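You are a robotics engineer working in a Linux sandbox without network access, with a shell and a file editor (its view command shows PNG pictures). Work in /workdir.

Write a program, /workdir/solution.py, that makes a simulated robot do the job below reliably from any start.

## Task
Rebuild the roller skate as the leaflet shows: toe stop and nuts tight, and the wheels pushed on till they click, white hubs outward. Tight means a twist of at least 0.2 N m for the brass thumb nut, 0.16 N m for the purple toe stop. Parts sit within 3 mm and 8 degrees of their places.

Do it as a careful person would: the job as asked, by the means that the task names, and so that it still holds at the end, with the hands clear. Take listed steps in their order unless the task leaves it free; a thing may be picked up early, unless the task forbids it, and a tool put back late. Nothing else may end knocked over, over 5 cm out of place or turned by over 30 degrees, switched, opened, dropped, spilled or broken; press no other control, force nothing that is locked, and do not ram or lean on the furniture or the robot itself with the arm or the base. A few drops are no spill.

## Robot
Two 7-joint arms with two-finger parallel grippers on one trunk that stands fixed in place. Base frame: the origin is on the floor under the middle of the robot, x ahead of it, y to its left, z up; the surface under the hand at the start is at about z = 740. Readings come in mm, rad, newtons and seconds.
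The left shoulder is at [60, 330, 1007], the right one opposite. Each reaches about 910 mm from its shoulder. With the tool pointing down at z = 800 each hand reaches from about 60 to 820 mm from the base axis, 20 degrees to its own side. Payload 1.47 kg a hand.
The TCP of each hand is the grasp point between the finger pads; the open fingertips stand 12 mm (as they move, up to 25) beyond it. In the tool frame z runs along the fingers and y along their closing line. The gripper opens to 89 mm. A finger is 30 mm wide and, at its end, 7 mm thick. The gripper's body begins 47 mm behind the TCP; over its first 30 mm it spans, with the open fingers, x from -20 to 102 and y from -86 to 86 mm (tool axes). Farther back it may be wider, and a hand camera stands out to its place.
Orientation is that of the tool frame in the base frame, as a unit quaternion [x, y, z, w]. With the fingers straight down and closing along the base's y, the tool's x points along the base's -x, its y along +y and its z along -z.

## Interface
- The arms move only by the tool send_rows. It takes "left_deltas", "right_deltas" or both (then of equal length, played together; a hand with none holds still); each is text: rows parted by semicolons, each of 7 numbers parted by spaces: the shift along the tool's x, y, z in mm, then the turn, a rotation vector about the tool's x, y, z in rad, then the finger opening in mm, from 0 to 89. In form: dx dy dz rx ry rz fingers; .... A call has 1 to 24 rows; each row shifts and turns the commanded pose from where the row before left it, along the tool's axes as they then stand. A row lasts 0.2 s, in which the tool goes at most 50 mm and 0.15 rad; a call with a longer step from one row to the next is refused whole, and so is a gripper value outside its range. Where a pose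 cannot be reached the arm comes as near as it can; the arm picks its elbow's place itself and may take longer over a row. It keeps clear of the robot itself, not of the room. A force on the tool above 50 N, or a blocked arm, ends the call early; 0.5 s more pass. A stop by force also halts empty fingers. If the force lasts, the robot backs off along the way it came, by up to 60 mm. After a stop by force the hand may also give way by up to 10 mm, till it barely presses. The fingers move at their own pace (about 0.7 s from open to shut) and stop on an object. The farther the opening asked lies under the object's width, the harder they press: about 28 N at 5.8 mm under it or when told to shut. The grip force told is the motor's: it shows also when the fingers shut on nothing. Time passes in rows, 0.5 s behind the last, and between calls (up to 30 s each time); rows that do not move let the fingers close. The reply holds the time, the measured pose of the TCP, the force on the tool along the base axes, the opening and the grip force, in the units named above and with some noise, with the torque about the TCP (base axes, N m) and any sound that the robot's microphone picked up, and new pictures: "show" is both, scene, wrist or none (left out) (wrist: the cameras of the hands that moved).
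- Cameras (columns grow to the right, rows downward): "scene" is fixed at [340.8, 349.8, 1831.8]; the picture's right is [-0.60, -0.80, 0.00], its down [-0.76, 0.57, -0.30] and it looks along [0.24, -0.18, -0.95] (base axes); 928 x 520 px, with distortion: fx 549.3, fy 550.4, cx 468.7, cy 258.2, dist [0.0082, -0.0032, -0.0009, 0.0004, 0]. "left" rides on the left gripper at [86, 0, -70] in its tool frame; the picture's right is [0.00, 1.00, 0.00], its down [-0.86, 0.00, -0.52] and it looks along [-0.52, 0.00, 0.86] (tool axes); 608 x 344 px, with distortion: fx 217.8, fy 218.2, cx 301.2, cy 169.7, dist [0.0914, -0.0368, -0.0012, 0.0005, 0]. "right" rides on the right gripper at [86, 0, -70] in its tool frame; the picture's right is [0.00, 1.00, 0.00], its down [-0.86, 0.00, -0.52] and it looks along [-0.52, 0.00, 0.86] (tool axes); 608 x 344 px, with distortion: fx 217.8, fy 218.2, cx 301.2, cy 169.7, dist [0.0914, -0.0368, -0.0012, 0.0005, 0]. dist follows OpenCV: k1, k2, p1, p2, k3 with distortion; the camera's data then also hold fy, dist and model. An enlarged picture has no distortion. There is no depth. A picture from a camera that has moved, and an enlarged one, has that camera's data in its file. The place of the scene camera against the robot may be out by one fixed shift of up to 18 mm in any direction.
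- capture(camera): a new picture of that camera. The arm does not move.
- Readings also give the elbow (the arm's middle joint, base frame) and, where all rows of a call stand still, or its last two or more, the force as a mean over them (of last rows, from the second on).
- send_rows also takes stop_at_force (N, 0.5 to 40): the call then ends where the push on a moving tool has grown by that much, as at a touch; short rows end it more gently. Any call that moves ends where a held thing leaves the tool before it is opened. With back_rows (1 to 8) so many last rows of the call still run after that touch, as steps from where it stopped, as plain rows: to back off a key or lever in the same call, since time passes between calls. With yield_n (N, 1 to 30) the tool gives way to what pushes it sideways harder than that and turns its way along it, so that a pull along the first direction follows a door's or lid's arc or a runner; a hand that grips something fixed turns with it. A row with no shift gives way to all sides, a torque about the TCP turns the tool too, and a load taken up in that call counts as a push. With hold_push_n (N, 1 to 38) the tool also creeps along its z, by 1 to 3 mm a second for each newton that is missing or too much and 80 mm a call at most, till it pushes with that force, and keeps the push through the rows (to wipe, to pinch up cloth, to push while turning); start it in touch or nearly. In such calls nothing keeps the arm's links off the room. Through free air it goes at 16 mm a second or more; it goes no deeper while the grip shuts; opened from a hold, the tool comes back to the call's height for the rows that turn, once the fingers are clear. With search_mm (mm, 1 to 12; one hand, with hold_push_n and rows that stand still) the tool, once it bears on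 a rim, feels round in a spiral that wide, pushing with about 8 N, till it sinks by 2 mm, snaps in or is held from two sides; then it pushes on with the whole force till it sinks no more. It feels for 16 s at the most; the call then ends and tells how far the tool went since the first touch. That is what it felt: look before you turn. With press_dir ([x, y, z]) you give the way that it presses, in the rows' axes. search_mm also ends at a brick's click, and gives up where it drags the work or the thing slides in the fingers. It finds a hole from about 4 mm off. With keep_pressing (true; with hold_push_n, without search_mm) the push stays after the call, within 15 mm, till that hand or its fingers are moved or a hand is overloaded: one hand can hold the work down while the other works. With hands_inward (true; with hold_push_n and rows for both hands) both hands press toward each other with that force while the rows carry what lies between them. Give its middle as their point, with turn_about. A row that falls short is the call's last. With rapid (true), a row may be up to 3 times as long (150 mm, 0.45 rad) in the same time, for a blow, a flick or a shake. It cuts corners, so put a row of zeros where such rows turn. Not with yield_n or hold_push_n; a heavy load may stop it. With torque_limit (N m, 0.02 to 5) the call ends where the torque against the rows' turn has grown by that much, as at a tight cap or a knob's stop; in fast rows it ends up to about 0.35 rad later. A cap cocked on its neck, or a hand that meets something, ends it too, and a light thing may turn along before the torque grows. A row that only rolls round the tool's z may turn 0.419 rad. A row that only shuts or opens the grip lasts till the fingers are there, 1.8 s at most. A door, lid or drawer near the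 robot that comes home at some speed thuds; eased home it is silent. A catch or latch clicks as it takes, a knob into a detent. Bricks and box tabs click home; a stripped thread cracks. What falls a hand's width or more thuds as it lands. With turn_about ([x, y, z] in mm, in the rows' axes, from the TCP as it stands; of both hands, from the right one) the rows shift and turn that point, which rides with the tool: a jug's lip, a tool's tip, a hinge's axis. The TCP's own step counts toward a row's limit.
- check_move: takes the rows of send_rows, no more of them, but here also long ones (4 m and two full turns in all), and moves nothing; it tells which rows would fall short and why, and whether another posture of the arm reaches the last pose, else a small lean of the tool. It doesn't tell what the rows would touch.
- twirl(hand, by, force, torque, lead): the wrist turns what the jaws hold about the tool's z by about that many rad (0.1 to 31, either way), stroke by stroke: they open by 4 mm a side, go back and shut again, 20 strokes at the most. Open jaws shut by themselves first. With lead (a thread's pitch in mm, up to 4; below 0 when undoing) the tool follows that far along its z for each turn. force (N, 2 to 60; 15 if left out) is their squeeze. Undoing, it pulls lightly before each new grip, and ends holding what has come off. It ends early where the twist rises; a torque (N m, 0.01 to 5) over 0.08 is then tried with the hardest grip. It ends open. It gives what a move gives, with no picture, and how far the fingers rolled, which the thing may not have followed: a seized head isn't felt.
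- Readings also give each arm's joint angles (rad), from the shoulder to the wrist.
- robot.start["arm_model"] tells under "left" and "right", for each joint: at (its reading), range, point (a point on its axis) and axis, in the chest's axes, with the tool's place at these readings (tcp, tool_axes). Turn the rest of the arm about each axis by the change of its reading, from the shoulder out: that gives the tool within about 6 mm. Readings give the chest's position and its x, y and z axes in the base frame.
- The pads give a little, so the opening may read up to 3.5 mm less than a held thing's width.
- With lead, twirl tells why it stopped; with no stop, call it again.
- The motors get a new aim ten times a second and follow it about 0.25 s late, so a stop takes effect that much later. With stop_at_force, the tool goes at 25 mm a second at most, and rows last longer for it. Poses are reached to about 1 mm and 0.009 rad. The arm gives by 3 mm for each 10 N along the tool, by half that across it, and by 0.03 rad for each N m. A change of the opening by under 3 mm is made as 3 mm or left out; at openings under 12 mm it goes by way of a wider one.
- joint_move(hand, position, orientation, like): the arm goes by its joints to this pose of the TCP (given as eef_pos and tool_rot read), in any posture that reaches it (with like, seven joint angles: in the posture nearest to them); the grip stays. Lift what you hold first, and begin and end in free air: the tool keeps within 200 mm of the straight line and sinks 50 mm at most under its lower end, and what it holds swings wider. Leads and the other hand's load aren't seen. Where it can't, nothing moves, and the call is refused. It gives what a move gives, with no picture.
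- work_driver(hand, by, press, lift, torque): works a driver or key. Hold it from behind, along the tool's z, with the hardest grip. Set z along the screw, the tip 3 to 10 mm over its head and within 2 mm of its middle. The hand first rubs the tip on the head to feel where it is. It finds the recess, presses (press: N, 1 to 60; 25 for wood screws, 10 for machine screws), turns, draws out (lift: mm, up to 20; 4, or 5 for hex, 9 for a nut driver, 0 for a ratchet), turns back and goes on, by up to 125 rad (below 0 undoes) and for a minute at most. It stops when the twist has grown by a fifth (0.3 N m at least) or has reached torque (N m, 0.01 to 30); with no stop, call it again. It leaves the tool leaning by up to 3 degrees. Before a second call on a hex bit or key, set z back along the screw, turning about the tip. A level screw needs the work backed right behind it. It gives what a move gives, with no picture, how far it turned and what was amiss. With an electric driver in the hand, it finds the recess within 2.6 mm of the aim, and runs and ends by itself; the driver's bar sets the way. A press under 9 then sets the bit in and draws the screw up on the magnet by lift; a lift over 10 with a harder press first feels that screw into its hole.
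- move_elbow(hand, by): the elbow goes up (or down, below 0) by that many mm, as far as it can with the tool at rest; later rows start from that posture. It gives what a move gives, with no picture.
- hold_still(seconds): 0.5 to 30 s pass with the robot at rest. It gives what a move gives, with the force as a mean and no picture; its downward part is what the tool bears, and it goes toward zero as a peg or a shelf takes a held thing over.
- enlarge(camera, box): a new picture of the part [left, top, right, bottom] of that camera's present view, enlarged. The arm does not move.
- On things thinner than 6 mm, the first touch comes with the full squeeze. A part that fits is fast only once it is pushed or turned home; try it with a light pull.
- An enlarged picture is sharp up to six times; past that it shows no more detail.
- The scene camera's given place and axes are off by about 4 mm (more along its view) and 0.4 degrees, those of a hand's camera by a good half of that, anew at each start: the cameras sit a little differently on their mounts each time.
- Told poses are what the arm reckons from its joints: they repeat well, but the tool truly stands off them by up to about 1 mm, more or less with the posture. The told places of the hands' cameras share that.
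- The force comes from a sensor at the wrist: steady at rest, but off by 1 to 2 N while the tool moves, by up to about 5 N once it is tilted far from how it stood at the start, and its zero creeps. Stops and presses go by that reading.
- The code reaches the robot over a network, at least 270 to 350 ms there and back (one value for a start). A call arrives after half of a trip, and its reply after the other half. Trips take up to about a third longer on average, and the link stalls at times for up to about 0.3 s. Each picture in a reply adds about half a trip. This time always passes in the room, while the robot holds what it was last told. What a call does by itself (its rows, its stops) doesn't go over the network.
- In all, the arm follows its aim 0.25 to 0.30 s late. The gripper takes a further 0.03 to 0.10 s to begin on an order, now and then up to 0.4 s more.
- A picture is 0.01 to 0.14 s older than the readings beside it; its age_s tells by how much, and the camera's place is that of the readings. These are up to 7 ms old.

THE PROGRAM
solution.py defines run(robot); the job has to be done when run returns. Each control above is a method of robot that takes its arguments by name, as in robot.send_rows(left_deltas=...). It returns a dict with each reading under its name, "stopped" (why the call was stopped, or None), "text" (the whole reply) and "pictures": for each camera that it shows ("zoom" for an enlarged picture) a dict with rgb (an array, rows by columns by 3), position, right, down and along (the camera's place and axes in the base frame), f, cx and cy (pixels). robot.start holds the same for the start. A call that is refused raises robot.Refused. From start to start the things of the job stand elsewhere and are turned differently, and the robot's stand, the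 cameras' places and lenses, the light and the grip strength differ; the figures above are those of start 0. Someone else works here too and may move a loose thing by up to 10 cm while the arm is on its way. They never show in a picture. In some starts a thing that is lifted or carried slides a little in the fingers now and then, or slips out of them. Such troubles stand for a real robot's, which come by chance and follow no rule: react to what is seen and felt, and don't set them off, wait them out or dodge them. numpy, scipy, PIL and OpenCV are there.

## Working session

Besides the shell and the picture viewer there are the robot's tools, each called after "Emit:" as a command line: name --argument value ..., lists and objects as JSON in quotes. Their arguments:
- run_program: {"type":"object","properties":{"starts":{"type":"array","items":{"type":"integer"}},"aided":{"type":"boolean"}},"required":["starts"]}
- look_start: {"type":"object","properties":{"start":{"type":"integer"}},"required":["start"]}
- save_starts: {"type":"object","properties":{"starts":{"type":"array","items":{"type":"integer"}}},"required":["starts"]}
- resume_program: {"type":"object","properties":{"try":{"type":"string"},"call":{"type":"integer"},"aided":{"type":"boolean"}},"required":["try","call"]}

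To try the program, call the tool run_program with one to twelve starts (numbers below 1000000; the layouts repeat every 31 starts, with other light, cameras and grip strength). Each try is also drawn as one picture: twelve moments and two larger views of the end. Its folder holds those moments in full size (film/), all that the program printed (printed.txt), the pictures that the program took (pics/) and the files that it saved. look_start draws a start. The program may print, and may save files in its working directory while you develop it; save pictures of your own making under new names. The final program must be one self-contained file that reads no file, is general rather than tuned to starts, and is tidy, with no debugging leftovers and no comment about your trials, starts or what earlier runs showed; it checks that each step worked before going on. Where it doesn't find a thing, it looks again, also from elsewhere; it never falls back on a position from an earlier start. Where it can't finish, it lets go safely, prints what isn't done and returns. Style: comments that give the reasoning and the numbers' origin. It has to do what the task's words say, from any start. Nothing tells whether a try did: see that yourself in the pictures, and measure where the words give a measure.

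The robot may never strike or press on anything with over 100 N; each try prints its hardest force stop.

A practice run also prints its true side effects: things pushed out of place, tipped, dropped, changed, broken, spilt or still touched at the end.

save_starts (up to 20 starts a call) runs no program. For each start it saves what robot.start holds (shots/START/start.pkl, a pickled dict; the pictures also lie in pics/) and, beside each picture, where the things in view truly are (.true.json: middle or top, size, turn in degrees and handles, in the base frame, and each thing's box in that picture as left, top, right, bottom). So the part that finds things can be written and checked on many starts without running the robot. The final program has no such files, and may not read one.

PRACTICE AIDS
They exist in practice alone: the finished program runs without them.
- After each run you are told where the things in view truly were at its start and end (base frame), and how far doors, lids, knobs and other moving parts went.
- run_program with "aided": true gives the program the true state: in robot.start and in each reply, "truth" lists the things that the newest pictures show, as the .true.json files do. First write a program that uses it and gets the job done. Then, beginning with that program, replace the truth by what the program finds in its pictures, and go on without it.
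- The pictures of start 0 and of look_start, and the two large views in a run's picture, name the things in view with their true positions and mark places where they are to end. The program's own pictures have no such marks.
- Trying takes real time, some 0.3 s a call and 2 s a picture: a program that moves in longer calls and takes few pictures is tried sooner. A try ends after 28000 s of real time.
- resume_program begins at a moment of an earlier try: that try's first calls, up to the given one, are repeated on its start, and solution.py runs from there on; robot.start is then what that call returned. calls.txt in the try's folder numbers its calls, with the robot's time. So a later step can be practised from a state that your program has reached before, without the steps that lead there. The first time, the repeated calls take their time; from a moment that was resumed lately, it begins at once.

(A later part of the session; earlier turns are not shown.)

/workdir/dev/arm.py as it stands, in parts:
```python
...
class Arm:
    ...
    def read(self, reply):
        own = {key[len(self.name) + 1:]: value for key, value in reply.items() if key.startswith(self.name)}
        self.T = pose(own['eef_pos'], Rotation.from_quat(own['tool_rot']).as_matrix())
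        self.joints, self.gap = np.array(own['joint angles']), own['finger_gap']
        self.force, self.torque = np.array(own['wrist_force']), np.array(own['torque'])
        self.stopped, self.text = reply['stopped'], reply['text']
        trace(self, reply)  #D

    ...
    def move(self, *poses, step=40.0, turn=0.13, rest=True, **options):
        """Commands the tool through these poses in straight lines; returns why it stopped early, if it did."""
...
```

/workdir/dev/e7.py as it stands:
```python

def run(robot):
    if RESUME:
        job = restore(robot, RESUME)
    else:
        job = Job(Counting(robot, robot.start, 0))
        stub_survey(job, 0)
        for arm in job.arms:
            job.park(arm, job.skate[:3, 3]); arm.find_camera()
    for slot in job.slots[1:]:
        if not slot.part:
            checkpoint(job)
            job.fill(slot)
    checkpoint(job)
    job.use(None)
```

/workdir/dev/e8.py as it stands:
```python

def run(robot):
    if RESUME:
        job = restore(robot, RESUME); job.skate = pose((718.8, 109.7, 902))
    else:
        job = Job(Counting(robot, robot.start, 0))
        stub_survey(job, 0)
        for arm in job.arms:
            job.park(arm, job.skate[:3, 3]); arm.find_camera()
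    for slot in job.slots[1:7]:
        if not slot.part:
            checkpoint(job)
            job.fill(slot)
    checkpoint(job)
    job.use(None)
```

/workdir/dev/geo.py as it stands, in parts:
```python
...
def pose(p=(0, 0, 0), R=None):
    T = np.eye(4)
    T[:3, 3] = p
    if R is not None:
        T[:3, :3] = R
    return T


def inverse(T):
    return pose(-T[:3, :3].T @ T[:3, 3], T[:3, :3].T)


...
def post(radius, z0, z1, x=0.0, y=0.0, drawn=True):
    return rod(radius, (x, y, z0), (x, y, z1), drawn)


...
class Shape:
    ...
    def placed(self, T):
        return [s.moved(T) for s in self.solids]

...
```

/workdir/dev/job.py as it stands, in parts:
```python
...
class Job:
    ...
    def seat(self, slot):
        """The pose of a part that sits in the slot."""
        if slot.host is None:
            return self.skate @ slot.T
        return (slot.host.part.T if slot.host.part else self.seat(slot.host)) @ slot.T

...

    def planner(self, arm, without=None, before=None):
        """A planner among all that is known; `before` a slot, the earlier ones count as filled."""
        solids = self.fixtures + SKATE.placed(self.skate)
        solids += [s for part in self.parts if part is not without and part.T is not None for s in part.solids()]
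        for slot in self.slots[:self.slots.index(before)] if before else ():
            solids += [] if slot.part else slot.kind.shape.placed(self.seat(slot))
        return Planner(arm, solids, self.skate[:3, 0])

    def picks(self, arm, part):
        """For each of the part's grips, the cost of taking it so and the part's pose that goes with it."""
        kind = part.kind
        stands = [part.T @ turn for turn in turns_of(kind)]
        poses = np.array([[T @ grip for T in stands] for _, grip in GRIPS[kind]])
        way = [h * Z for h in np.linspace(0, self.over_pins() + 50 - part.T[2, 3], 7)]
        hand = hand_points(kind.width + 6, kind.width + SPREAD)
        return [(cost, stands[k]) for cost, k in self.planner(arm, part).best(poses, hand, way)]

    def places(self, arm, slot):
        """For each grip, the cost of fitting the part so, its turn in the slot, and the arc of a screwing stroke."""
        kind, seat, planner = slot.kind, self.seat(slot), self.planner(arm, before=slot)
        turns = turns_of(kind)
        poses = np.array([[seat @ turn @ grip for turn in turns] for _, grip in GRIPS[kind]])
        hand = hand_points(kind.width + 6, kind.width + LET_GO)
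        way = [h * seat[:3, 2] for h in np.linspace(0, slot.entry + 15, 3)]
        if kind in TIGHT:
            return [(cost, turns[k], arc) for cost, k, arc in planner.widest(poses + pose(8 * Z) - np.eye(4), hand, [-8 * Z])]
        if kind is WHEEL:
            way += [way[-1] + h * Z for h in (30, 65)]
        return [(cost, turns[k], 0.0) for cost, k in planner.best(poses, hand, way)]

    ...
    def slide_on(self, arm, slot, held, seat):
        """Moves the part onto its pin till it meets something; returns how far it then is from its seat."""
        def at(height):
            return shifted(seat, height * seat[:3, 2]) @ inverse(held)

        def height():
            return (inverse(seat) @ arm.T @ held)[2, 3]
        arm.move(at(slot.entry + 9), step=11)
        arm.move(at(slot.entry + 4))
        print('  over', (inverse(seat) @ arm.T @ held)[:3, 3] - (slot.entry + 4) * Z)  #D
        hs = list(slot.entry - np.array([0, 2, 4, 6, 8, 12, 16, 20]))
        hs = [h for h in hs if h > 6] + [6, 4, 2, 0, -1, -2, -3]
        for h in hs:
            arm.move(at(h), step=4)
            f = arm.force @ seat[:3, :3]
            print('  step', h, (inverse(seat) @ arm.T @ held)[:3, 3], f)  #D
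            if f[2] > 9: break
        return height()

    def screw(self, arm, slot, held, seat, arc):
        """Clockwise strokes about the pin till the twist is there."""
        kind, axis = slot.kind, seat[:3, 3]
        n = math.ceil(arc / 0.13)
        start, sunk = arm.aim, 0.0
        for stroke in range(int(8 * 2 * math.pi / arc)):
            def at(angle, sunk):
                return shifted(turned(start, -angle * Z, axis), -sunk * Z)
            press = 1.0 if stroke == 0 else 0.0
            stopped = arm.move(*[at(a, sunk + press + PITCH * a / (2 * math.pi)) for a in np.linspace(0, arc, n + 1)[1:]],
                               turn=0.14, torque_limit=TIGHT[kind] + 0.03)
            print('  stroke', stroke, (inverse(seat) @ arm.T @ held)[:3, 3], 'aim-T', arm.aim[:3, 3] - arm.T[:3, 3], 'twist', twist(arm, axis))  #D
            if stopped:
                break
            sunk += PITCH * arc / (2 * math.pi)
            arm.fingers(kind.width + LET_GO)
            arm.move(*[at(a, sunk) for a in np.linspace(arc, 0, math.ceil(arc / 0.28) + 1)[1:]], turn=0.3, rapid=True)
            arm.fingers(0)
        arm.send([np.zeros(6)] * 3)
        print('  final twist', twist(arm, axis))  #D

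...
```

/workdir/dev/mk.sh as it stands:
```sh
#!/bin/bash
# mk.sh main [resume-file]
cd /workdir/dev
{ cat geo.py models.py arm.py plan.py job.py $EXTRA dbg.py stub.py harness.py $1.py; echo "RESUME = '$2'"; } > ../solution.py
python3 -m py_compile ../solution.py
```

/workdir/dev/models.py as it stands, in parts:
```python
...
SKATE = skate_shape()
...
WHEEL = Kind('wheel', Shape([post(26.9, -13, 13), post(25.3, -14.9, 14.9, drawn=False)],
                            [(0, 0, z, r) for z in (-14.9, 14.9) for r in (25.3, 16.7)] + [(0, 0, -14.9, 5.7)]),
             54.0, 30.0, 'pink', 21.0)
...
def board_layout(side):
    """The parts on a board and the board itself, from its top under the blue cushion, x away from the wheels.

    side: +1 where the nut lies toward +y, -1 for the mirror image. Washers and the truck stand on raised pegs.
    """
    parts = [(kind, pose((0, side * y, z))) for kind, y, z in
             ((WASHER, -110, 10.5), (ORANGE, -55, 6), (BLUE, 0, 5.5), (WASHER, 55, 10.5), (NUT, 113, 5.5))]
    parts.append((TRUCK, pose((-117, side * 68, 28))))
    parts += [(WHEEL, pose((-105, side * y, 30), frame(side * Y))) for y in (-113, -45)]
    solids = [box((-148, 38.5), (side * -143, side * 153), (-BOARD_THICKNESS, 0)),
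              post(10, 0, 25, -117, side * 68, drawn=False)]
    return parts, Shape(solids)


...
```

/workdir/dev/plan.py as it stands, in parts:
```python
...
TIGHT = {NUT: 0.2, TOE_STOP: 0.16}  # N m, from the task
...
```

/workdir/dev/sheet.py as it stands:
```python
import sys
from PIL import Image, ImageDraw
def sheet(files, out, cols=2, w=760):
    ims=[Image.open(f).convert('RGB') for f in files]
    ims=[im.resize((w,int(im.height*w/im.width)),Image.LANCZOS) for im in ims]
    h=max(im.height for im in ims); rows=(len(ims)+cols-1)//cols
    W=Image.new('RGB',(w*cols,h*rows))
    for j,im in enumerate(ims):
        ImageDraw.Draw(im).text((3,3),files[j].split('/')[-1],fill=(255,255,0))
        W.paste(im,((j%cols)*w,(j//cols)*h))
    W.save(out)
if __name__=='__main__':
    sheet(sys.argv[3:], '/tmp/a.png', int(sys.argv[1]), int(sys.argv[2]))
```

Emit:
resume_program --try "012_start0" --call 130 --aided true

```text
start 0: the program ran to its end; ended at 313 s after 62 calls; force stops 0; side effects: none; picture: runs/013_start0/film.png
truly, at the start (base frame, mm): steel washer middle [690.0, 341.0, 760.0], turned -88.0 degrees; orange cushion middle [688.0, 396.0, 756.0], turned -88.0 degrees; blue cushion middle [686.0, 451.0, 755.0], turned -88.0 degrees; steel washer middle [684.0, 506.0, 760.0], turned -88.0 degrees; skate truck middle [580.0, 515.0, 773.0], turned 2.0 degrees; steel washer middle [753.0, -40.0, 760.0], turned -90.0 degrees; orange cushion middle [753.0, -95.0, 756.0], turned -90.0 degrees; blue cushion middle [753.0, -150.0, 755.0], turned -90.0 degrees; steel washer middle [754.0, -205.0, 760.0], turned -90.0 degrees; skate truck middle [650.0, -219.0, 773.0], turned 0.0 degrees; pink wheel middle [585.0, 334.0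, 780.0], turned -65.0 degrees; pink wheel middle [583.0, 402.0, 780.0], turned -65.0 degrees; brass thumb nut middle [682.0, 564.0, 755.0], turned -88.0 degrees; pink wheel middle [648.0, -38.0, 780.0], turned -112.0 degrees; pink wheel middle [648.0, -106.0, 780.0], turned -112.0 degrees; brass thumb nut middle [754.0, -263.0, 755.0], turned -90.0 degrees
truly, at the end (base frame, mm): steel washer middle [690.0, 341.0, 760.0], turned -88.0 degrees; orange cushion middle [761.0, 110.0, 921.0], turned -130.0 degrees; blue cushion middle [686.0, 451.0, 755.0], turned -88.0 degrees; steel washer middle [761.0, 110.0, 912.0], turned -121.0 degrees; skate truck middle [663.0, 110.0, 926.0], turned 180.0 degrees; steel washer middle [753.0, -40.0, 760.0], turned -90.0 degrees; orange cushion middle [677.0, 110.0, 921.0], turned -90.0 degrees; blue cushion middle [753.0, -150.0, 755.0], turned -90.0 degrees; steel washer middle [677.0, 111.0, 912.0], turned -61.0 degrees; skate truck middle [773.0, 110.0, 926.0], turned 0.0 degrees; pink wheel middle [585.0, 334.0, 780.0], turned -68.0 degrees; pink wheel middle [583.0, 402.0, 780.0], turned -59.0 degrees; brass thumb nut middle [682.0, 564.0, 755.0], turned -88.0 degrees; pink wheel middle [648.0, -38.0, 780.0], turned -123.0 degrees; pink wheel middle [648.0, -106.0, 780.0], turned -57.0 degrees; brass thumb nut middle [754.0, -263.0, 755.0], turned -90.0 degrees
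27.66] [-0.1  0.2 -0.4]
291.4 l move<slide_on<fill p[648.5 141.7 984.8] F[-0.1 -0.2 -0.6] M[ 0.07  0.01 -0.01] g13.6 q-0.1 0.4 0.5 1.6 -0.1 1.0 -1.3
  step 25.0 [-0.14 -0.16 24.56] [ 0.1  0.2 -0.6]
292.4 l move<slide_on<fill p[648.6 141.5 981.4] F[ 0.1 -0.1 -0.6] M[ 0.05  0.03 -0.01] g13.6 q-0.1 0.4 0.5 1.6 -0.1 1.0 -1.3
  step 21.0 [-0.24  0.04 21.16] [-0.1  0.1 -0.6]
293.9 l move<slide_on<fill p[649.  141.5 977.5] F[-0.1  0.  -0.6] M[ 0.03  0.   -0.01] g13.6 q-0.1 0.4 0.5 1.6 -0.1 0.9 -1.3
  step 17.0 [-0.64  0.04 17.26] [ 0.1  0.  -0.6]
295.2 l move<slide_on<fill p[648.9 141.6 973.1] F[-0.2  0.  -0.7] M[ 0.04 -0.02  0.  ] g13.6 q-0.1 0.4 0.5 1.7 -0.1 0.9 -1.3
  step 13.0 [-0.54 -0.06 12.86] [ 0.2  0.  -0.7]
296.9 l move<slide_on<fill p[648.5 141.9 966. ] F[ 0.3 -0.1 -0.8] M[0.05 0.01 0.  ] g13.6 q-0.1 0.4 0.5 1.7 -0.1 0.9 -1.3
  step 6 [-0.05 -0.36  5.68] [-0.3  0.1 -0.8]
298.0 l move<slide_on<fill p[648.4 141.6 964.6] F[-0.1 -0.1 -0.7] M[0.05 0.   0.  ] g13.6 q-0.1 0.4 0.5 1.7 -0.1 0.9 -1.3
  step 4 [ 0.1  -0.03  4.28] [ 0.1  0.1 -0.7]
299.2 l move<slide_on<fill p[648.5 141.7 961.9] F[-0.3 -0.4 -0.1] M[ 0.11 -0.02  0.01] g13.6 q-0.1 0.4 0.5 1.7 -0.1 0.9 -1.3
  step 2 [-0.05 -0.16  1.58] [ 0.3  0.4 -0.1]
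300.3 l move<slide_on<fill p[648.7 141.7 960.5] F[-0.1 -0.3 -0.6] M[0.07 0.   0.01] g13.6 q-0.1 0.4 0.5 1.7 -0.1 0.9 -1.3
  step 0 [-0.25 -0.16  0.18] [ 0.1  0.3 -0.6]
301.4 l move<slide_on<fill p[648.7 142.  959.7] F[-0.1 -0.1  0.6] M[ 0.04 -0.01  0.  ] g13.6 q-0.1 0.4 0.5 1.7 -0.1 0.9 -1.3
  step -1 [-0.25 -0.48 -0.63] [0.1 0.1 0.6]
302.6 l move<slide_on<fill p[648.6 142.  959.5] F[-1.   0.4  3.4] M[-0.03 -0.07  0.  ] g13.6 q-0.1 0.4 0.5 1.7 -0.1 0.9 -1.3
  step -2 [-0.28 -0.43 -0.65] [ 1.   -0.39  3.4 ]
303.7 l move<slide_on<fill p[648.5 142.  959.3] F[-0.9  0.3  4. ] M[-0.03 -0.04 -0.01] g13.6 q-0.1 0.4 0.5 1.7 -0.1 0.9 -1.3
  step -3 [-0.18 -0.43 -0.85] [ 0.9  -0.29  4.  ]
  height -0.8540889332137169
305.9 l fingers<leave<fill p[648.3 142.1 959.3] F[-0.1 -0.1  0.4] M[0.02 0.01 0.  ] g24.8 q-0.1 0.4 0.5 1.7 -0.1 0.9 -1.3
307.5 l move<leave<fill p[648.3 141.3 987.3] F[ 0.1 -0.1  0.4] M[ 0.02  0.02 -0.01] g24.8 q-0.1 0.4 0.5 1.6 -0.1 1.0 -1.3
  seated 0.65 [ 0.32  0.29 -0.75] [ 0.19 -0.04 -0.33]
CHECKPOINT 190
309.9 l move<rise<use p[ 622.4  149.6 1045. ] F[ 0.2 -0.5  0.6] M[ 0.08  0.05 -0.01] g24.8 q-0.2 0.2 0.5 1.6 0.0 1.1 -1.3
312.4 l swing<park<use p[ 435.2  517.8 1110.3] F[ 0.1 -0.6  0.3] M[0.06 0.03 0.03] g24.8 q-0.5 -0.6 -0.0 2.3 -0.0 0.9 0.0
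```

```bash
cd /workdir; grep -v '^[0-9.]* [lr] move<slide_on' runs/013_start0/printed.txt | cut -c1-200; python3 dev/sheet.py 3 620 runs/013_start0/f0*.jpg
```

```text
207.2 l restore p[ 436.4  517.  1110.3] F[ 0.2 -0.4  0.1] M[0.05 0.03 0.03] g35.2 q-0.4 -0.6 -0.0 2.3 -0.0 0.9 0.0
208.3 r restore p[675.7 109.  975. ] F[-0.2 -0.8 -0.2] M[ 0.12 -0.02 -0.01] g35.2 q0.5 0.7 0.1 1.3 -0.0 0.7 -0.1
CHECKPOINT 132
== rear truck: left cost 1.88 from [ 636.61 -219.03  778.  ] z [ 0.47 -0.34 -0.81] -> [ 0.47 -0.34 -0.81] arc 0
211.2 r move<rise<use p[ 653.7   93.3 1044.3] F[-0.2 -0.8  0. ] M[0.09 0.01 0.  ] g35.2 q0.5 0.5 0.1 1.3 -0.0 0.8 -0.1
214.4 r swing<park<use p[ 473.3 -411.7 1110.5] F[-0.3 -0.3  0.3] M[ 0.03  0.02 -0.02] g35.2 q-0.2 -0.6 -0.0 2.3 -0.0 0.9 0.0
217.7 l swing<take<fill p[ 652.3 -181.4 1044.9] F[0.1 0.  0.2] M[ 0.    0.03 -0.01] g35.2 q0.8 0.7 -0.1 1.1 -0.0 0.7 -0.9
220.8 l move<take<fill p[ 651.5 -182.2  844.8] F[0.1 0.1 0.4] M[ 0.01  0.04 -0.01] g35.2 q0.8 0.9 -0.1 1.3 -0.1 0.3 -0.9
  pick truck 0.74 [ 636.2  -219.68  777.14] off [-0.41 -0.64 -0.86] [-0.    0.   -0.46]
224.5 l move<take<fill p[ 652.1 -183.4  806.8] F[-0.8  0.8  3.2] M[-0.04  0.07 -0.03] g35.2 q0.7 1.0 -0.0 1.3 -0.1 0.2 -0.9
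225.8 l fingers<take<fill p[ 651.2 -183.1  804.1] F[ 0.2 -0.2  0.3] M[-0.02  0.   -0.01] g14.0 q0.8 1.0 -0.1 1.3 -0.1 0.2 -0.8
231.1 l move<carry<fill p[ 775.7  167.3 1000.3] F[ 0.  -0.2 -0.7] M[0.07 0.05 0.01] g14.0 q0.1 0.5 0.1 1.4 0.4 0.6 -1.7
  held 0.68 [ 0.06 -0.45 -0.92] [-0.03  0.02 -0.08] slid 0.7 [ 0.05 -0.39 -0.97] [-1.36  0.4  -0.83]
  host 0.72 [-0.93 -0.73 -0.07] pin 0.53 [-0.46 -0.06 -0.  ]
  over [ 0.46  0.47 -0.91]
  step 33.0 [-0.04 -0.75 33.06] [-0.   0.4 -0.6]
  step 31.0 [ 0.55  0.06 31.06] [0.5 0.2 0.2]
  step 29.0 [ 0.55 -0.24 30.15] [ 0.2  0.1 -1.1]
  step 27.0 [ 0.65 -0.14 27.95] [ 0.  -0.1 -0.6]
  step 25.0 [ 0.76 -0.13 24.29] [ 0.2  0.1 -0.6]
  step 21.0 [ 0.45  0.26 21.36] [ 0.5 -0.1 -0.4]
  step 17.0 [ 0.45 -0.04 16.96] [ 0.4  0.2 -0.2]
  step 13.0 [ 0.36 -0.13 12.89] [ 0.1 -0.1 -0.6]
  step 6 [0.77 0.32 5.85] [ 0.79  1.4  -0.8 ]
  step 4 [0.65 0.25 5.81] [1.19 2.31 1.1 ]
  step 2 [0.31 0.19 1.72] [0.59 1.5  0.3 ]
  step 0 [0.14 0.36 0.36] [0.6 0.5 0.1]
  step -1 [ 0.24  0.16 -0.44] [0.9  0.11 0.2 ]
  step -2 [ 0.23  0.3  -0.46] [0.5 0.3 1.7]
  step -3 [ 0.2   0.33 -0.45] [0.1 0.1 3.5]
  height -0.45340878251669636
256.1 l fingers<leave<fill p[774.7 146.5 956.1] F[0.2 0.2 0.2] M[-0.01  0.04 -0.03] g25.2 q0.1 0.6 0.1 1.5 0.4 0.5 -1.7
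257.6 l move<leave<fill p[774.9 146.2 984.7] F[0. 0. 0.] M[0.01 0.   0.01] g25.2 q0.1 0.6 0.1 1.5 0.3 0.6 -1.7
  seated 0.66 [-0.27  0.18 -0.84] [-0.18  0.15  0.32]
CHECKPOINT 161
== front truck: left cost 2.34 from [566.67 514.82 778.  ] z [-0.18  0.17 -0.97] -> [ 0.17 -0.17 -0.97] arc 0
260.4 l move<rise<use p[ 748.3  152.9 1045.6] F[0.1 0.1 0.5] M[ 0.01  0.05 -0.02] g25.2 q0.1 0.4 0.1 1.5 0.3 0.7 -1.7
264.9 l swing<take<fill p[ 595.   483.3 1044.5] F[ 0.1  0.1 -0.1] M[-0.01  0.    0.  ] g25.2 q-0.1 0.4 -0.1 1.3 -0.2 1.6 1.4
267.4 l move<take<fill p[594.5 483.4 838.6] F[ 0.2 -0.1  0.3] M[0.   0.02 0.  ] g34.0 q-0.1 0.5 -0.1 1.7 -0.2 1.1 1.5
  pick truck 0.7 [566.63 514.23 776.26] off [-0.04 -0.59 -1.74] [-0.    0.   -0.09]
270.9 l move<take<fill p[595.3 482.7 806.9] F[0.1 0.  0.4] M[-0.01  0.   -0.01] g34.0 q-0.1 0.6 -0.1 1.7 -0.2 1.0 1.5
272.4 l fingers<take<fill p[595.4 482.7 807.1] F[ 0.3 -0.1  0.1] M[ 0.    0.01 -0.01] g13.6 q-0.1 0.6 -0.1 1.7 -0.2 1.0 1.5
278.2 l move<carry<fill p[ 628.2  286.4 1036.8] F[ 0.  -0.5 -0.7] M[0.09 0.05 0.01] g13.6 q-0.1 0.2 0.2 1.6 -0.1 1.2 -0.2
281.8 l move<carry<fill p[ 649.3  163.8 1003.7] F[ 0.1 -0.3 -0.8] M[ 0.08  0.02 -0.01] g13.6 q-0.2 0.3 0.5 1.6 -0.0 1.0 -1.3
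  held 0.69 [-0.02  0.31 -1.05] [ 0.05  0.03 -0.06] slid 0.7 [-0.01  0.38 -0.84] [ 0.87  0.17 -0.22]
  host 0.74 [-1.11 -1.59  0.26] pin 0.66 [-0.18 -0.02 -0.  ]
  over [ 0.06 -0.15  0.26]
  step 33.0 [-0.04 -0.15 32.96] [ 0.  -0.  -0.7]
  step 31.0 [-0.04 -0.35 30.46] [ 0.1  0.3 -0.6]
  step 29.0 [-0.14 -0.06 29.36] [-0.   0.2 -0.5]
  step 27.0 [-0.14 -0.06 27.66] [-0.1  0.2 -0.4]
  step 25.0 [-0.14 -0.16 24.56] [ 0.1  0.2 -0.6]
  step 21.0 [-0.24  0.04 21.16] [-0.1  0.1 -0.6]
  step 17.0 [-0.64  0.04 17.26] [ 0.1  0.  -0.6]
  step 13.0 [-0.54 -0.06 12.86] [ 0.2  0.  -0.7]
  step 6 [-0.05 -0.36  5.68] [-0.3  0.1 -0.8]
  step 4 [ 0.1  -0.03  4.28] [ 0.1  0.1 -0.7]
  step 2 [-0.05 -0.16  1.58] [ 0.3  0.4 -0.1]
  step 0 [-0.25 -0.16  0.18] [ 0.1  0.3 -0.6]
  step -1 [-0.25 -0.48 -0.63] [0.1 0.1 0.6]
  step -2 [-0.28 -0.43 -0.65] [ 1.   -0.39  3.4 ]
  step -3 [-0.18 -0.43 -0.85] [ 0.9  -0.29  4.  ]
  height -0.8540889332137169
305.9 l fingers<leave<fill p[648.3 142.1 959.3] F[-0.1 -0.1  0.4] M[0.02 0.01 0.  ] g24.8 q-0.1 0.4 0.5 1.7 -0.1 0.9 -1.3
307.5 l move<leave<fill p[648.3 141.3 987.3] F[ 0.1 -0.1  0.4] M[ 0.02  0.02 -0.01] g24.8 q-0.1 0.4 0.5 1.6 -0.1 1.0 -1.3
  seated 0.65 [ 0.32  0.29 -0.75] [ 0.19 -0.04 -0.33]
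CHECKPOINT 190
309.9 l move<rise<use p[ 622.4  149.6 1045. ] F[ 0.2 -0.5  0.6] M[ 0.08  0.05 -0.01] g24.8 q-0.2 0.2 0.5 1.6 0.0 1.1 -1.3
312.4 l swing<park<use p[ 435.2  517.8 1110.3] F[ 0.1 -0.6  0.3] M[0.06 0.03 0.03] g24.8 q-0.5 -0.6 -0.0 2.3 -0.0 0.9 0.0
```

View /tmp/a.png

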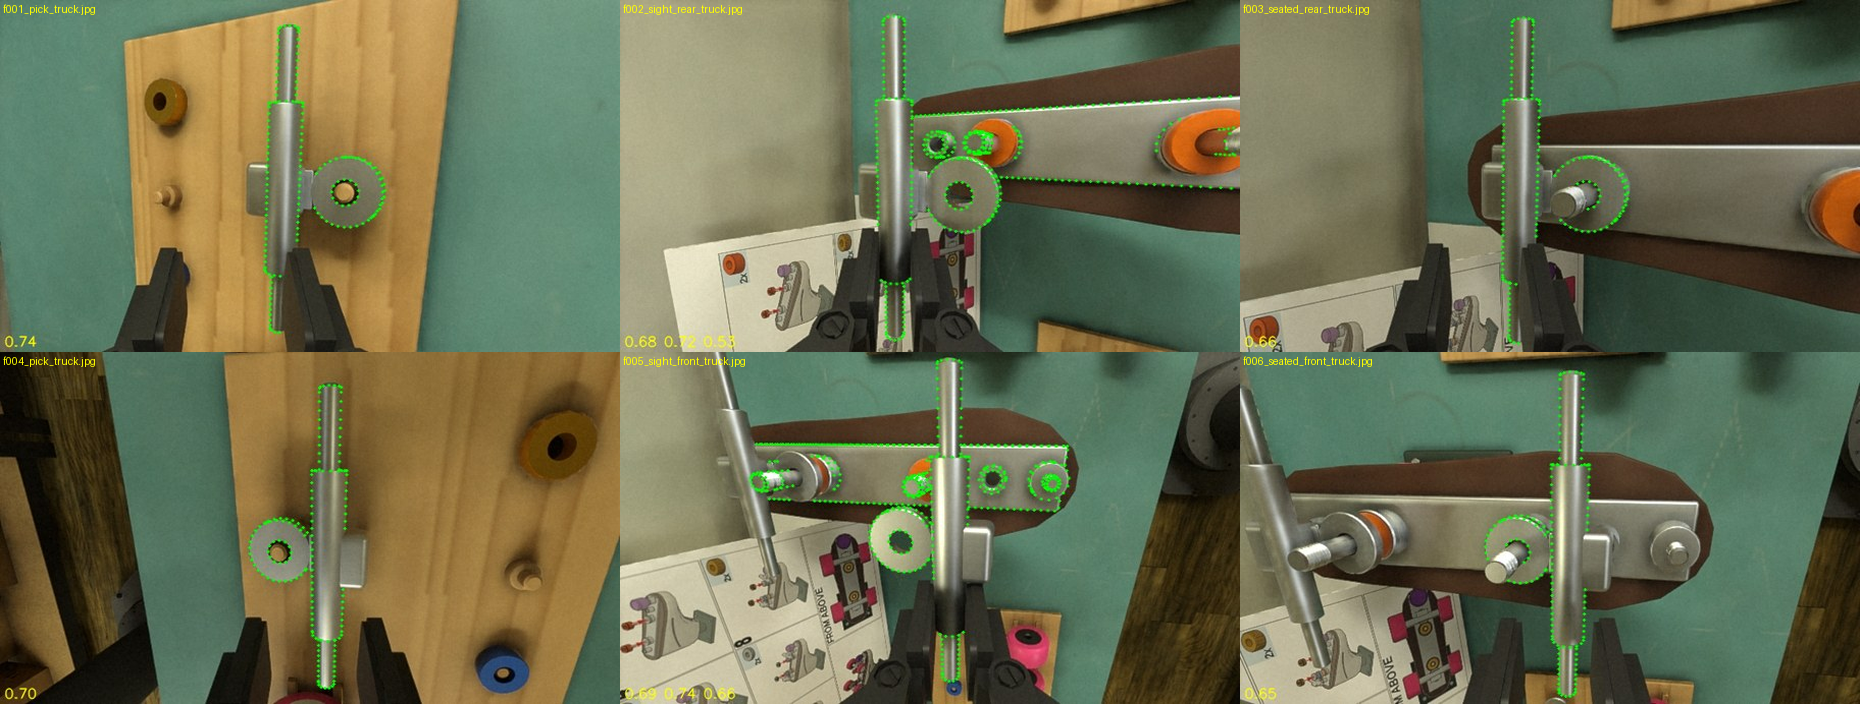

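```bash
cd /workdir/dev; python3 - <<'E'
s=open('models.py').read()
s=s.replace("pose((-117, side * 68, 28))","pose((-117, side * 68, 26.7))").replace("post(10, 0, 25, -117","post(10, 0, 23.7, -117")
open('models.py','w').write(s)
s=open('job.py').read()
s=s.replace('''    def planner(self, arm, without=None, before=None):
        """A planner among all that is known; `before` a slot, the earlier ones count as filled."""
        solids = self.fixtures + SKATE.placed(self.skate)
        solids += [s for part in self.parts if part is not without and part.T is not None for s in part.solids()]
        for slot in self.slots[:self.slots.index(before)] if before else ():
''','''    def planner(self, arm, up_to=None):
        """A planner among all that is known; the slots `up_to` this one count as filled."""
        solids = self.fixtures + SKATE.placed(self.skate)
        solids += [s for part in self.parts if part.T is not None for s in part.solids()]
        for slot in self.slots[:self.slots.index(up_to) + 1] if up_to else ():
''')
s=s.replace("self.planner(arm, part).best","self.planner(arm).best").replace("self.planner(arm, before=slot)","self.planner(arm, slot)")
a=s.index("        hs = list(slot.entry");b=s.index("    def screw(")
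s=s[:a]+'''        if slot.kind not in TIGHT and slot.kind is not WHEEL:
            arm.move(at(slot.entry - 5), step=2.5)
            print('  entered', (inverse(seat) @ arm.T @ held)[:3, 3], arm.force @ seat[:3, :3])  #D
            arm.move(at(2), stop_at_force=8)
            arm.move(at(-2.5), step=2.5)
            print('  down', (inverse(seat) @ arm.T @ held)[:3, 3], arm.force @ seat[:3, :3])  #D
            return height()
        for h in np.arange(slot.entry, -3, -1.0):
            arm.move(at(h), step=4)
            f = arm.force @ seat[:3, :3]
            print('  step', h, (inverse(seat) @ arm.T @ held)[:3, 3], f)  #D
            if f[2] > 3.5: break
        return height()

'''+s[b:]
open('job.py','w').write(s)
s=open('e7.py').read()
open('e8.py','w').write(s.replace('job.slots[1:]','job.slots[1:12]'))
E
cat t6.py; python3 t6.py 0 | cut -c1-200; ./mk.sh e8 /workdir/runs/013_start0/ck190.pkl
```

```text
import sys,pickle,time
exec(''.join(open(f'/workdir/dev/{n}.py').read() for n in 'geo models arm plan job dbg stub'.split()))
class R: pass
for st in map(int,sys.argv[1:]):
    r=R(); r.start=pickle.load(open(f'/workdir/shots/{st}/start.pkl','rb')); job=Job(r); stub_survey(job,st)
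    for slot in job.slots:
        t0=time.time()
        try: part,plan=job.choose(slot)
        except Trouble as e: print(st,slot.name,e); continue
        A=plan.pick@plan.grip; B=job.seat(slot)@plan.place@plan.grip
        f=lambda T:f"z{T[:3,2]} xaz {math.degrees(bearing(T[:3,0])):.0f}"
        print(st,f'{slot.name:26s} {plan.arm.name[0]} {plan.cost:5.2f} from {part.T[:2,3].round()} {f(A)} -> {f(B)} arc {math.degrees(plan.arc):.0f} {time.time()-t0:.1f}s')
        part.T,part.slot,slot.part=job.seat(slot),slot,part
0 toe stop                   l  3.17 from [528. -20.] z[ 0.49 -0.41 -0.77] xaz -40 -> z[ 0.11  0.63 -0.77] xaz 80 arc 200 0.4s
0 lower rear steel washer    l  1.18 from [684. 506.] z[ 0.49  0.1  -0.87] xaz 12 -> z[ 0.47 -0.17 -0.87] xaz -20 arc 0 1.2s
0 lower front steel washer   r  1.17 from [ 753. -205.] z[ 0.49  0.09 -0.87] xaz 11 -> z[ 0.38  0.32 -0.87] xaz 40 arc 0 0.8s
0 rear orange cushion        l  1.44 from [688. 396.] z[ 0.46  0.19 -0.87] xaz 22 -> z[ 0.47 -0.17 -0.87] xaz -20 arc 0 0.5s
0 front orange cushion       r  1.66 from [753. -95.] z[ 0.38  0.32 -0.87] xaz 41 -> z[ 0.38  0.32 -0.87] xaz 40 arc 0 0.3s
0 rear truck                 l  2.54 from [ 637. -219.] z[ 0.3  -0.5  -0.81] xaz -101 -> z[ 0.3  -0.5  -0.81] xaz -101 arc 0 0.4s
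0 front truck                l  2.88 from [567. 515.] z[-0.18  0.34 -0.93] xaz 88 -> z[ 0.16 -0.34 -0.93] xaz -94 arc 0 0.2s
0 rear blue cushion          l  1.47 from [686. 451.] z[ 0.64  0.02 -0.77] xaz 2 -> z[ 0.63 -0.11 -0.77] xaz -10 arc 0 0.5s
0 front blue cushion         r  0.98 from [ 753. -150.] z[ 0.63  0.12 -0.77] xaz 11 -> z[ 0.63  0.11 -0.77] xaz 10 arc 0 0.2s
0 upper rear steel washer    l  1.44 from [690. 341.] z[ 0.54  0.34 -0.77] xaz 32 -> z[ 0.6  -0.22 -0.77] xaz -20 arc 0 0.5s
0 upper front steel washer   r  1.43 from [752. -40.] z[ 0.43  0.25 -0.87] xaz 31 -> z[ 0.47  0.17 -0.87] xaz 20 arc 0 0.3s
0 rear brass thumb nut       l  4.12 from [682. 564.] z[ 0.6   0.24 -0.77] xaz 22 -> z[ 0.41  0.49 -0.77] xaz 50 arc 130 0.4s
0 front brass thumb nut      r  4.49 from [ 754. -263.] z[ 0.75  0.14 -0.64] xaz 11 -> z[-0.13  0.75 -0.64] xaz 100 arc 120 0.2s
0 rear left wheel            l  3.05 from [585. 334.] z[ 0.18 -0.22 -0.96] xaz -90 -> z[ 0.63 -0.22 -0.75] xaz -98 arc 0 1.0s
0 rear right wheel           r  3.35 from [647. -38.] z[-0.    0.42 -0.91] xaz 91 -> z[ 0.78  0.42 -0.45] xaz 112 arc 0 0.8s
0 front right wheel          r  2.89 from [ 648. -106.] z[ 0.17  0.23 -0.96] xaz 93 -> z[ 0.63  0.22 -0.75] xaz 98 arc 0 0.6s
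0 front left wheel           l  2.92 from [583. 402.] z[ 0.18 -0.22 -0.96] xaz -90 -> z[ 0.63 -0.22 -0.75] xaz -98 arc 0 0.3s
```

Emit:
resume_program --try "013_start0" --call 190 --aided true

```text
start 0: the program ran to its end; ended at 656 s after 162 calls; force stops 0; side effects: none; picture: runs/014_start0/film.png
truly, at the start (base frame, mm): steel washer middle [690.0, 341.0, 760.0], turned -88.0 degrees; orange cushion middle [688.0, 396.0, 756.0], turned -88.0 degrees; blue cushion middle [686.0, 451.0, 755.0], turned -88.0 degrees; steel washer middle [684.0, 506.0, 760.0], turned -88.0 degrees; skate truck middle [580.0, 515.0, 773.0], turned 2.0 degrees; steel washer middle [753.0, -40.0, 760.0], turned -90.0 degrees; orange cushion middle [753.0, -95.0, 756.0], turned -90.0 degrees; blue cushion middle [753.0, -150.0, 755.0], turned -90.0 degrees; steel washer middle [754.0, -205.0, 760.0], turned -90.0 degrees; skate truck middle [650.0, -219.0, 773.0], turned 0.0 degrees; pink wheel middle [585.0, 334.0, 780.0], turned -65.0 degrees; pink wheel middle [583.0, 402.0, 780.0], turned -65.0 degrees; brass thumb nut middle [682.0, 564.0, 755.0], turned -88.0 degrees; pink wheel middle [648.0, -38.0, 780.0], turned -112.0 degrees; pink wheel middle [648.0, -106.0, 780.0], turned -112.0 degrees; brass thumb nut middle [754.0, -263.0, 755.0], turned -90.0 degrees
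truly, at the end (base frame, mm): steel washer middle [760.0, 111.0, 946.0], turned 39.0 degrees; orange cushion middle [761.0, 110.0, 921.0], turned -130.0 degrees; blue cushion middle [760.0, 110.0, 938.0], turned -148.0 degrees; steel washer middle [761.0, 110.0, 912.0], turned -121.0 degrees; skate truck middle [663.0, 110.0, 926.0], turned 180.0 degrees; steel washer middle [676.0, 110.0, 946.0], turned -89.0 degrees; orange cushion middle [677.0, 110.0, 921.0], turned -90.0 degrees; blue cushion middle [676.0, 111.0, 938.0], turned -91.0 degrees; steel washer middle [677.0, 111.0, 912.0], turned -61.0 degrees; skate truck middle [773.0, 110.0, 926.0], turned -1.0 degrees; pink wheel middle [585.0, 334.0, 780.0], turned -76.0 degrees; pink wheel middle [583.0, 402.0, 780.0], turned -63.0 degrees; brass thumb nut middle [760.0, 110.0, 954.0], turned -63.0 degrees; pink wheel middle [648.0, -38.0, 780.0], turned -122.0 degrees; pink wheel middle [648.0, -106.0, 780.0], turned -62.0 degrees; brass thumb nut middle [754.0, -263.0, 755.0], turned -90.0 degrees
4.1 975.9] F[-0.4 -0.3  1.2] M[ 0.13 -0.02  0.03] g36.4 q-0.3 1.0 0.9 1.0 -0.1 1.1 -1.2
619.5 l move<screw<fill p[757.  105.5 976. ] F[-0.1 -0.1  0.6] M[-0.02  0.03 -0.01] g36.4 q0.7 0.9 -0.5 0.9 -0.3 1.2 1.4
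621.0 l fingers<screw<fill p[756.5 105.8 976.1] F[-2.6  1.   0.8] M[-0.01  0.03 -0.03] g26.8 q0.7 0.9 -0.5 0.9 -0.3 1.2 1.4
625.6 l move<screw<fill p[758.7 114.8 975.4] F[-0.9  0.7  0.4] M[ 0.1   0.01 -0.03] g26.8 q-0.3 1.0 0.9 1.0 -0.0 1.1 -1.2
  stroke 14 [ 0.07  0.44 -8.44] aim-T [ 0.28 -0.24 -0.07] twist -0.026424385725349192
627.1 l fingers<screw<fill p[758.6 115.  975.8] F[ 0.1 -0.3  1.1] M[ 0.13  0.01 -0.01] g36.8 q-0.3 1.0 0.9 1.1 -0.0 1.1 -1.2
630.2 l move<screw<fill p[757.6 104.9 975.2] F[-0.1 -0.4  0.7] M[0.   0.04 0.01] g36.8 q0.7 0.9 -0.5 0.9 -0.3 1.2 1.4
631.8 l fingers<screw<fill p[757.1 106.2 975.4] F[-2.6  1.1  1.2] M[0.06 0.03 0.01] g25.6 q0.7 0.9 -0.5 0.9 -0.3 1.2 1.4
636.4 l move<screw<fill p[759.1 113.9 976.1] F[1.4 0.3 1.6] M[ 0.04  0.07 -0.01] g25.6 q-0.3 1.0 0.9 1.0 -0.0 1.1 -1.2
  stroke 15 [-0.4  -0.63 -7.7 ] aim-T [-0.16  0.67 -1.37] twist -0.01618486494002675
637.9 l fingers<screw<fill p[758.5 113.6 975.1] F[-1.8 -0.8  1.5] M[ 0.   -0.01 -0.01] g36.8 q-0.3 1.0 0.9 1.0 -0.0 1.1 -1.2
641.1 l move<screw<fill p[757.2 105.6 974.3] F[-0.3 -0.3  0.2] M[ 0.03 -0.03 -0.02] g36.8 q0.7 0.9 -0.5 0.9 -0.3 1.2 1.4
642.5 l fingers<screw<fill p[756.8 106.  974.3] F[-2.2  1.4  0.4] M[0.   0.06 0.  ] g26.8 q0.7 0.9 -0.5 0.9 -0.3 1.2 1.4
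646.5 l move<screw<fill p[757.9 112.  974.5] F[ 6.8 -2.6  0.4] M[-0.11 -0.09 -0.03] g26.8 q-0.3 0.7 0.7 1.5 0.1 0.5 -0.8 stopped in row 16 (left hand): the torque grew by the amount asked; the commanded pose is now the measured one
  stroke 16 [-0.16 -2.16 -9.24] aim-T [0. 0. 0.] twist -0.03977316978790485
648.1 l screw<fill p[758.  112.  974.5] F[ 4.8 -1.3  0.4] M[ 0.   -0.17  0.02] g26.8 q-0.3 0.7 0.7 1.5 0.1 0.5 -0.8
  final twist 0.011771154596783915
649.8 l fingers<leave<fill p[758.  111.9 974.5] F[-0.4  0.1  0.4] M[ 0.01 -0.02  0.02] g36.8 q-0.3 0.7 0.7 1.5 0.1 0.5 -0.8
651.4 l move<leave<fill p[ 757.3  113.  1004.9] F[-0.4  0.2  0.2] M[-0.01 -0.03  0.  ] g36.8 q-0.3 0.6 0.7 1.5 0.1 0.6 -0.7
  seated 0.58 [-0.36 -0.75  0.28] [ 0.21  0.33 -0.  ]
CHECKPOINT 350
653.9 l move<rise<use p[ 734.6  119.9 1045. ] F[-0.5  0.1  0.4] M[ 0.03 -0.03  0.01] g36.8 q-0.4 0.5 0.8 1.5 0.1 0.6 -0.7
656.2 l swing<park<use p[ 434.8  518.3 1110.4] F[-0.7  0.   0.5] M[ 0.   -0.05 -0.03] g36.8 q-0.5 -0.6 -0.0 2.3 -0.0 0.9 -0.0
```

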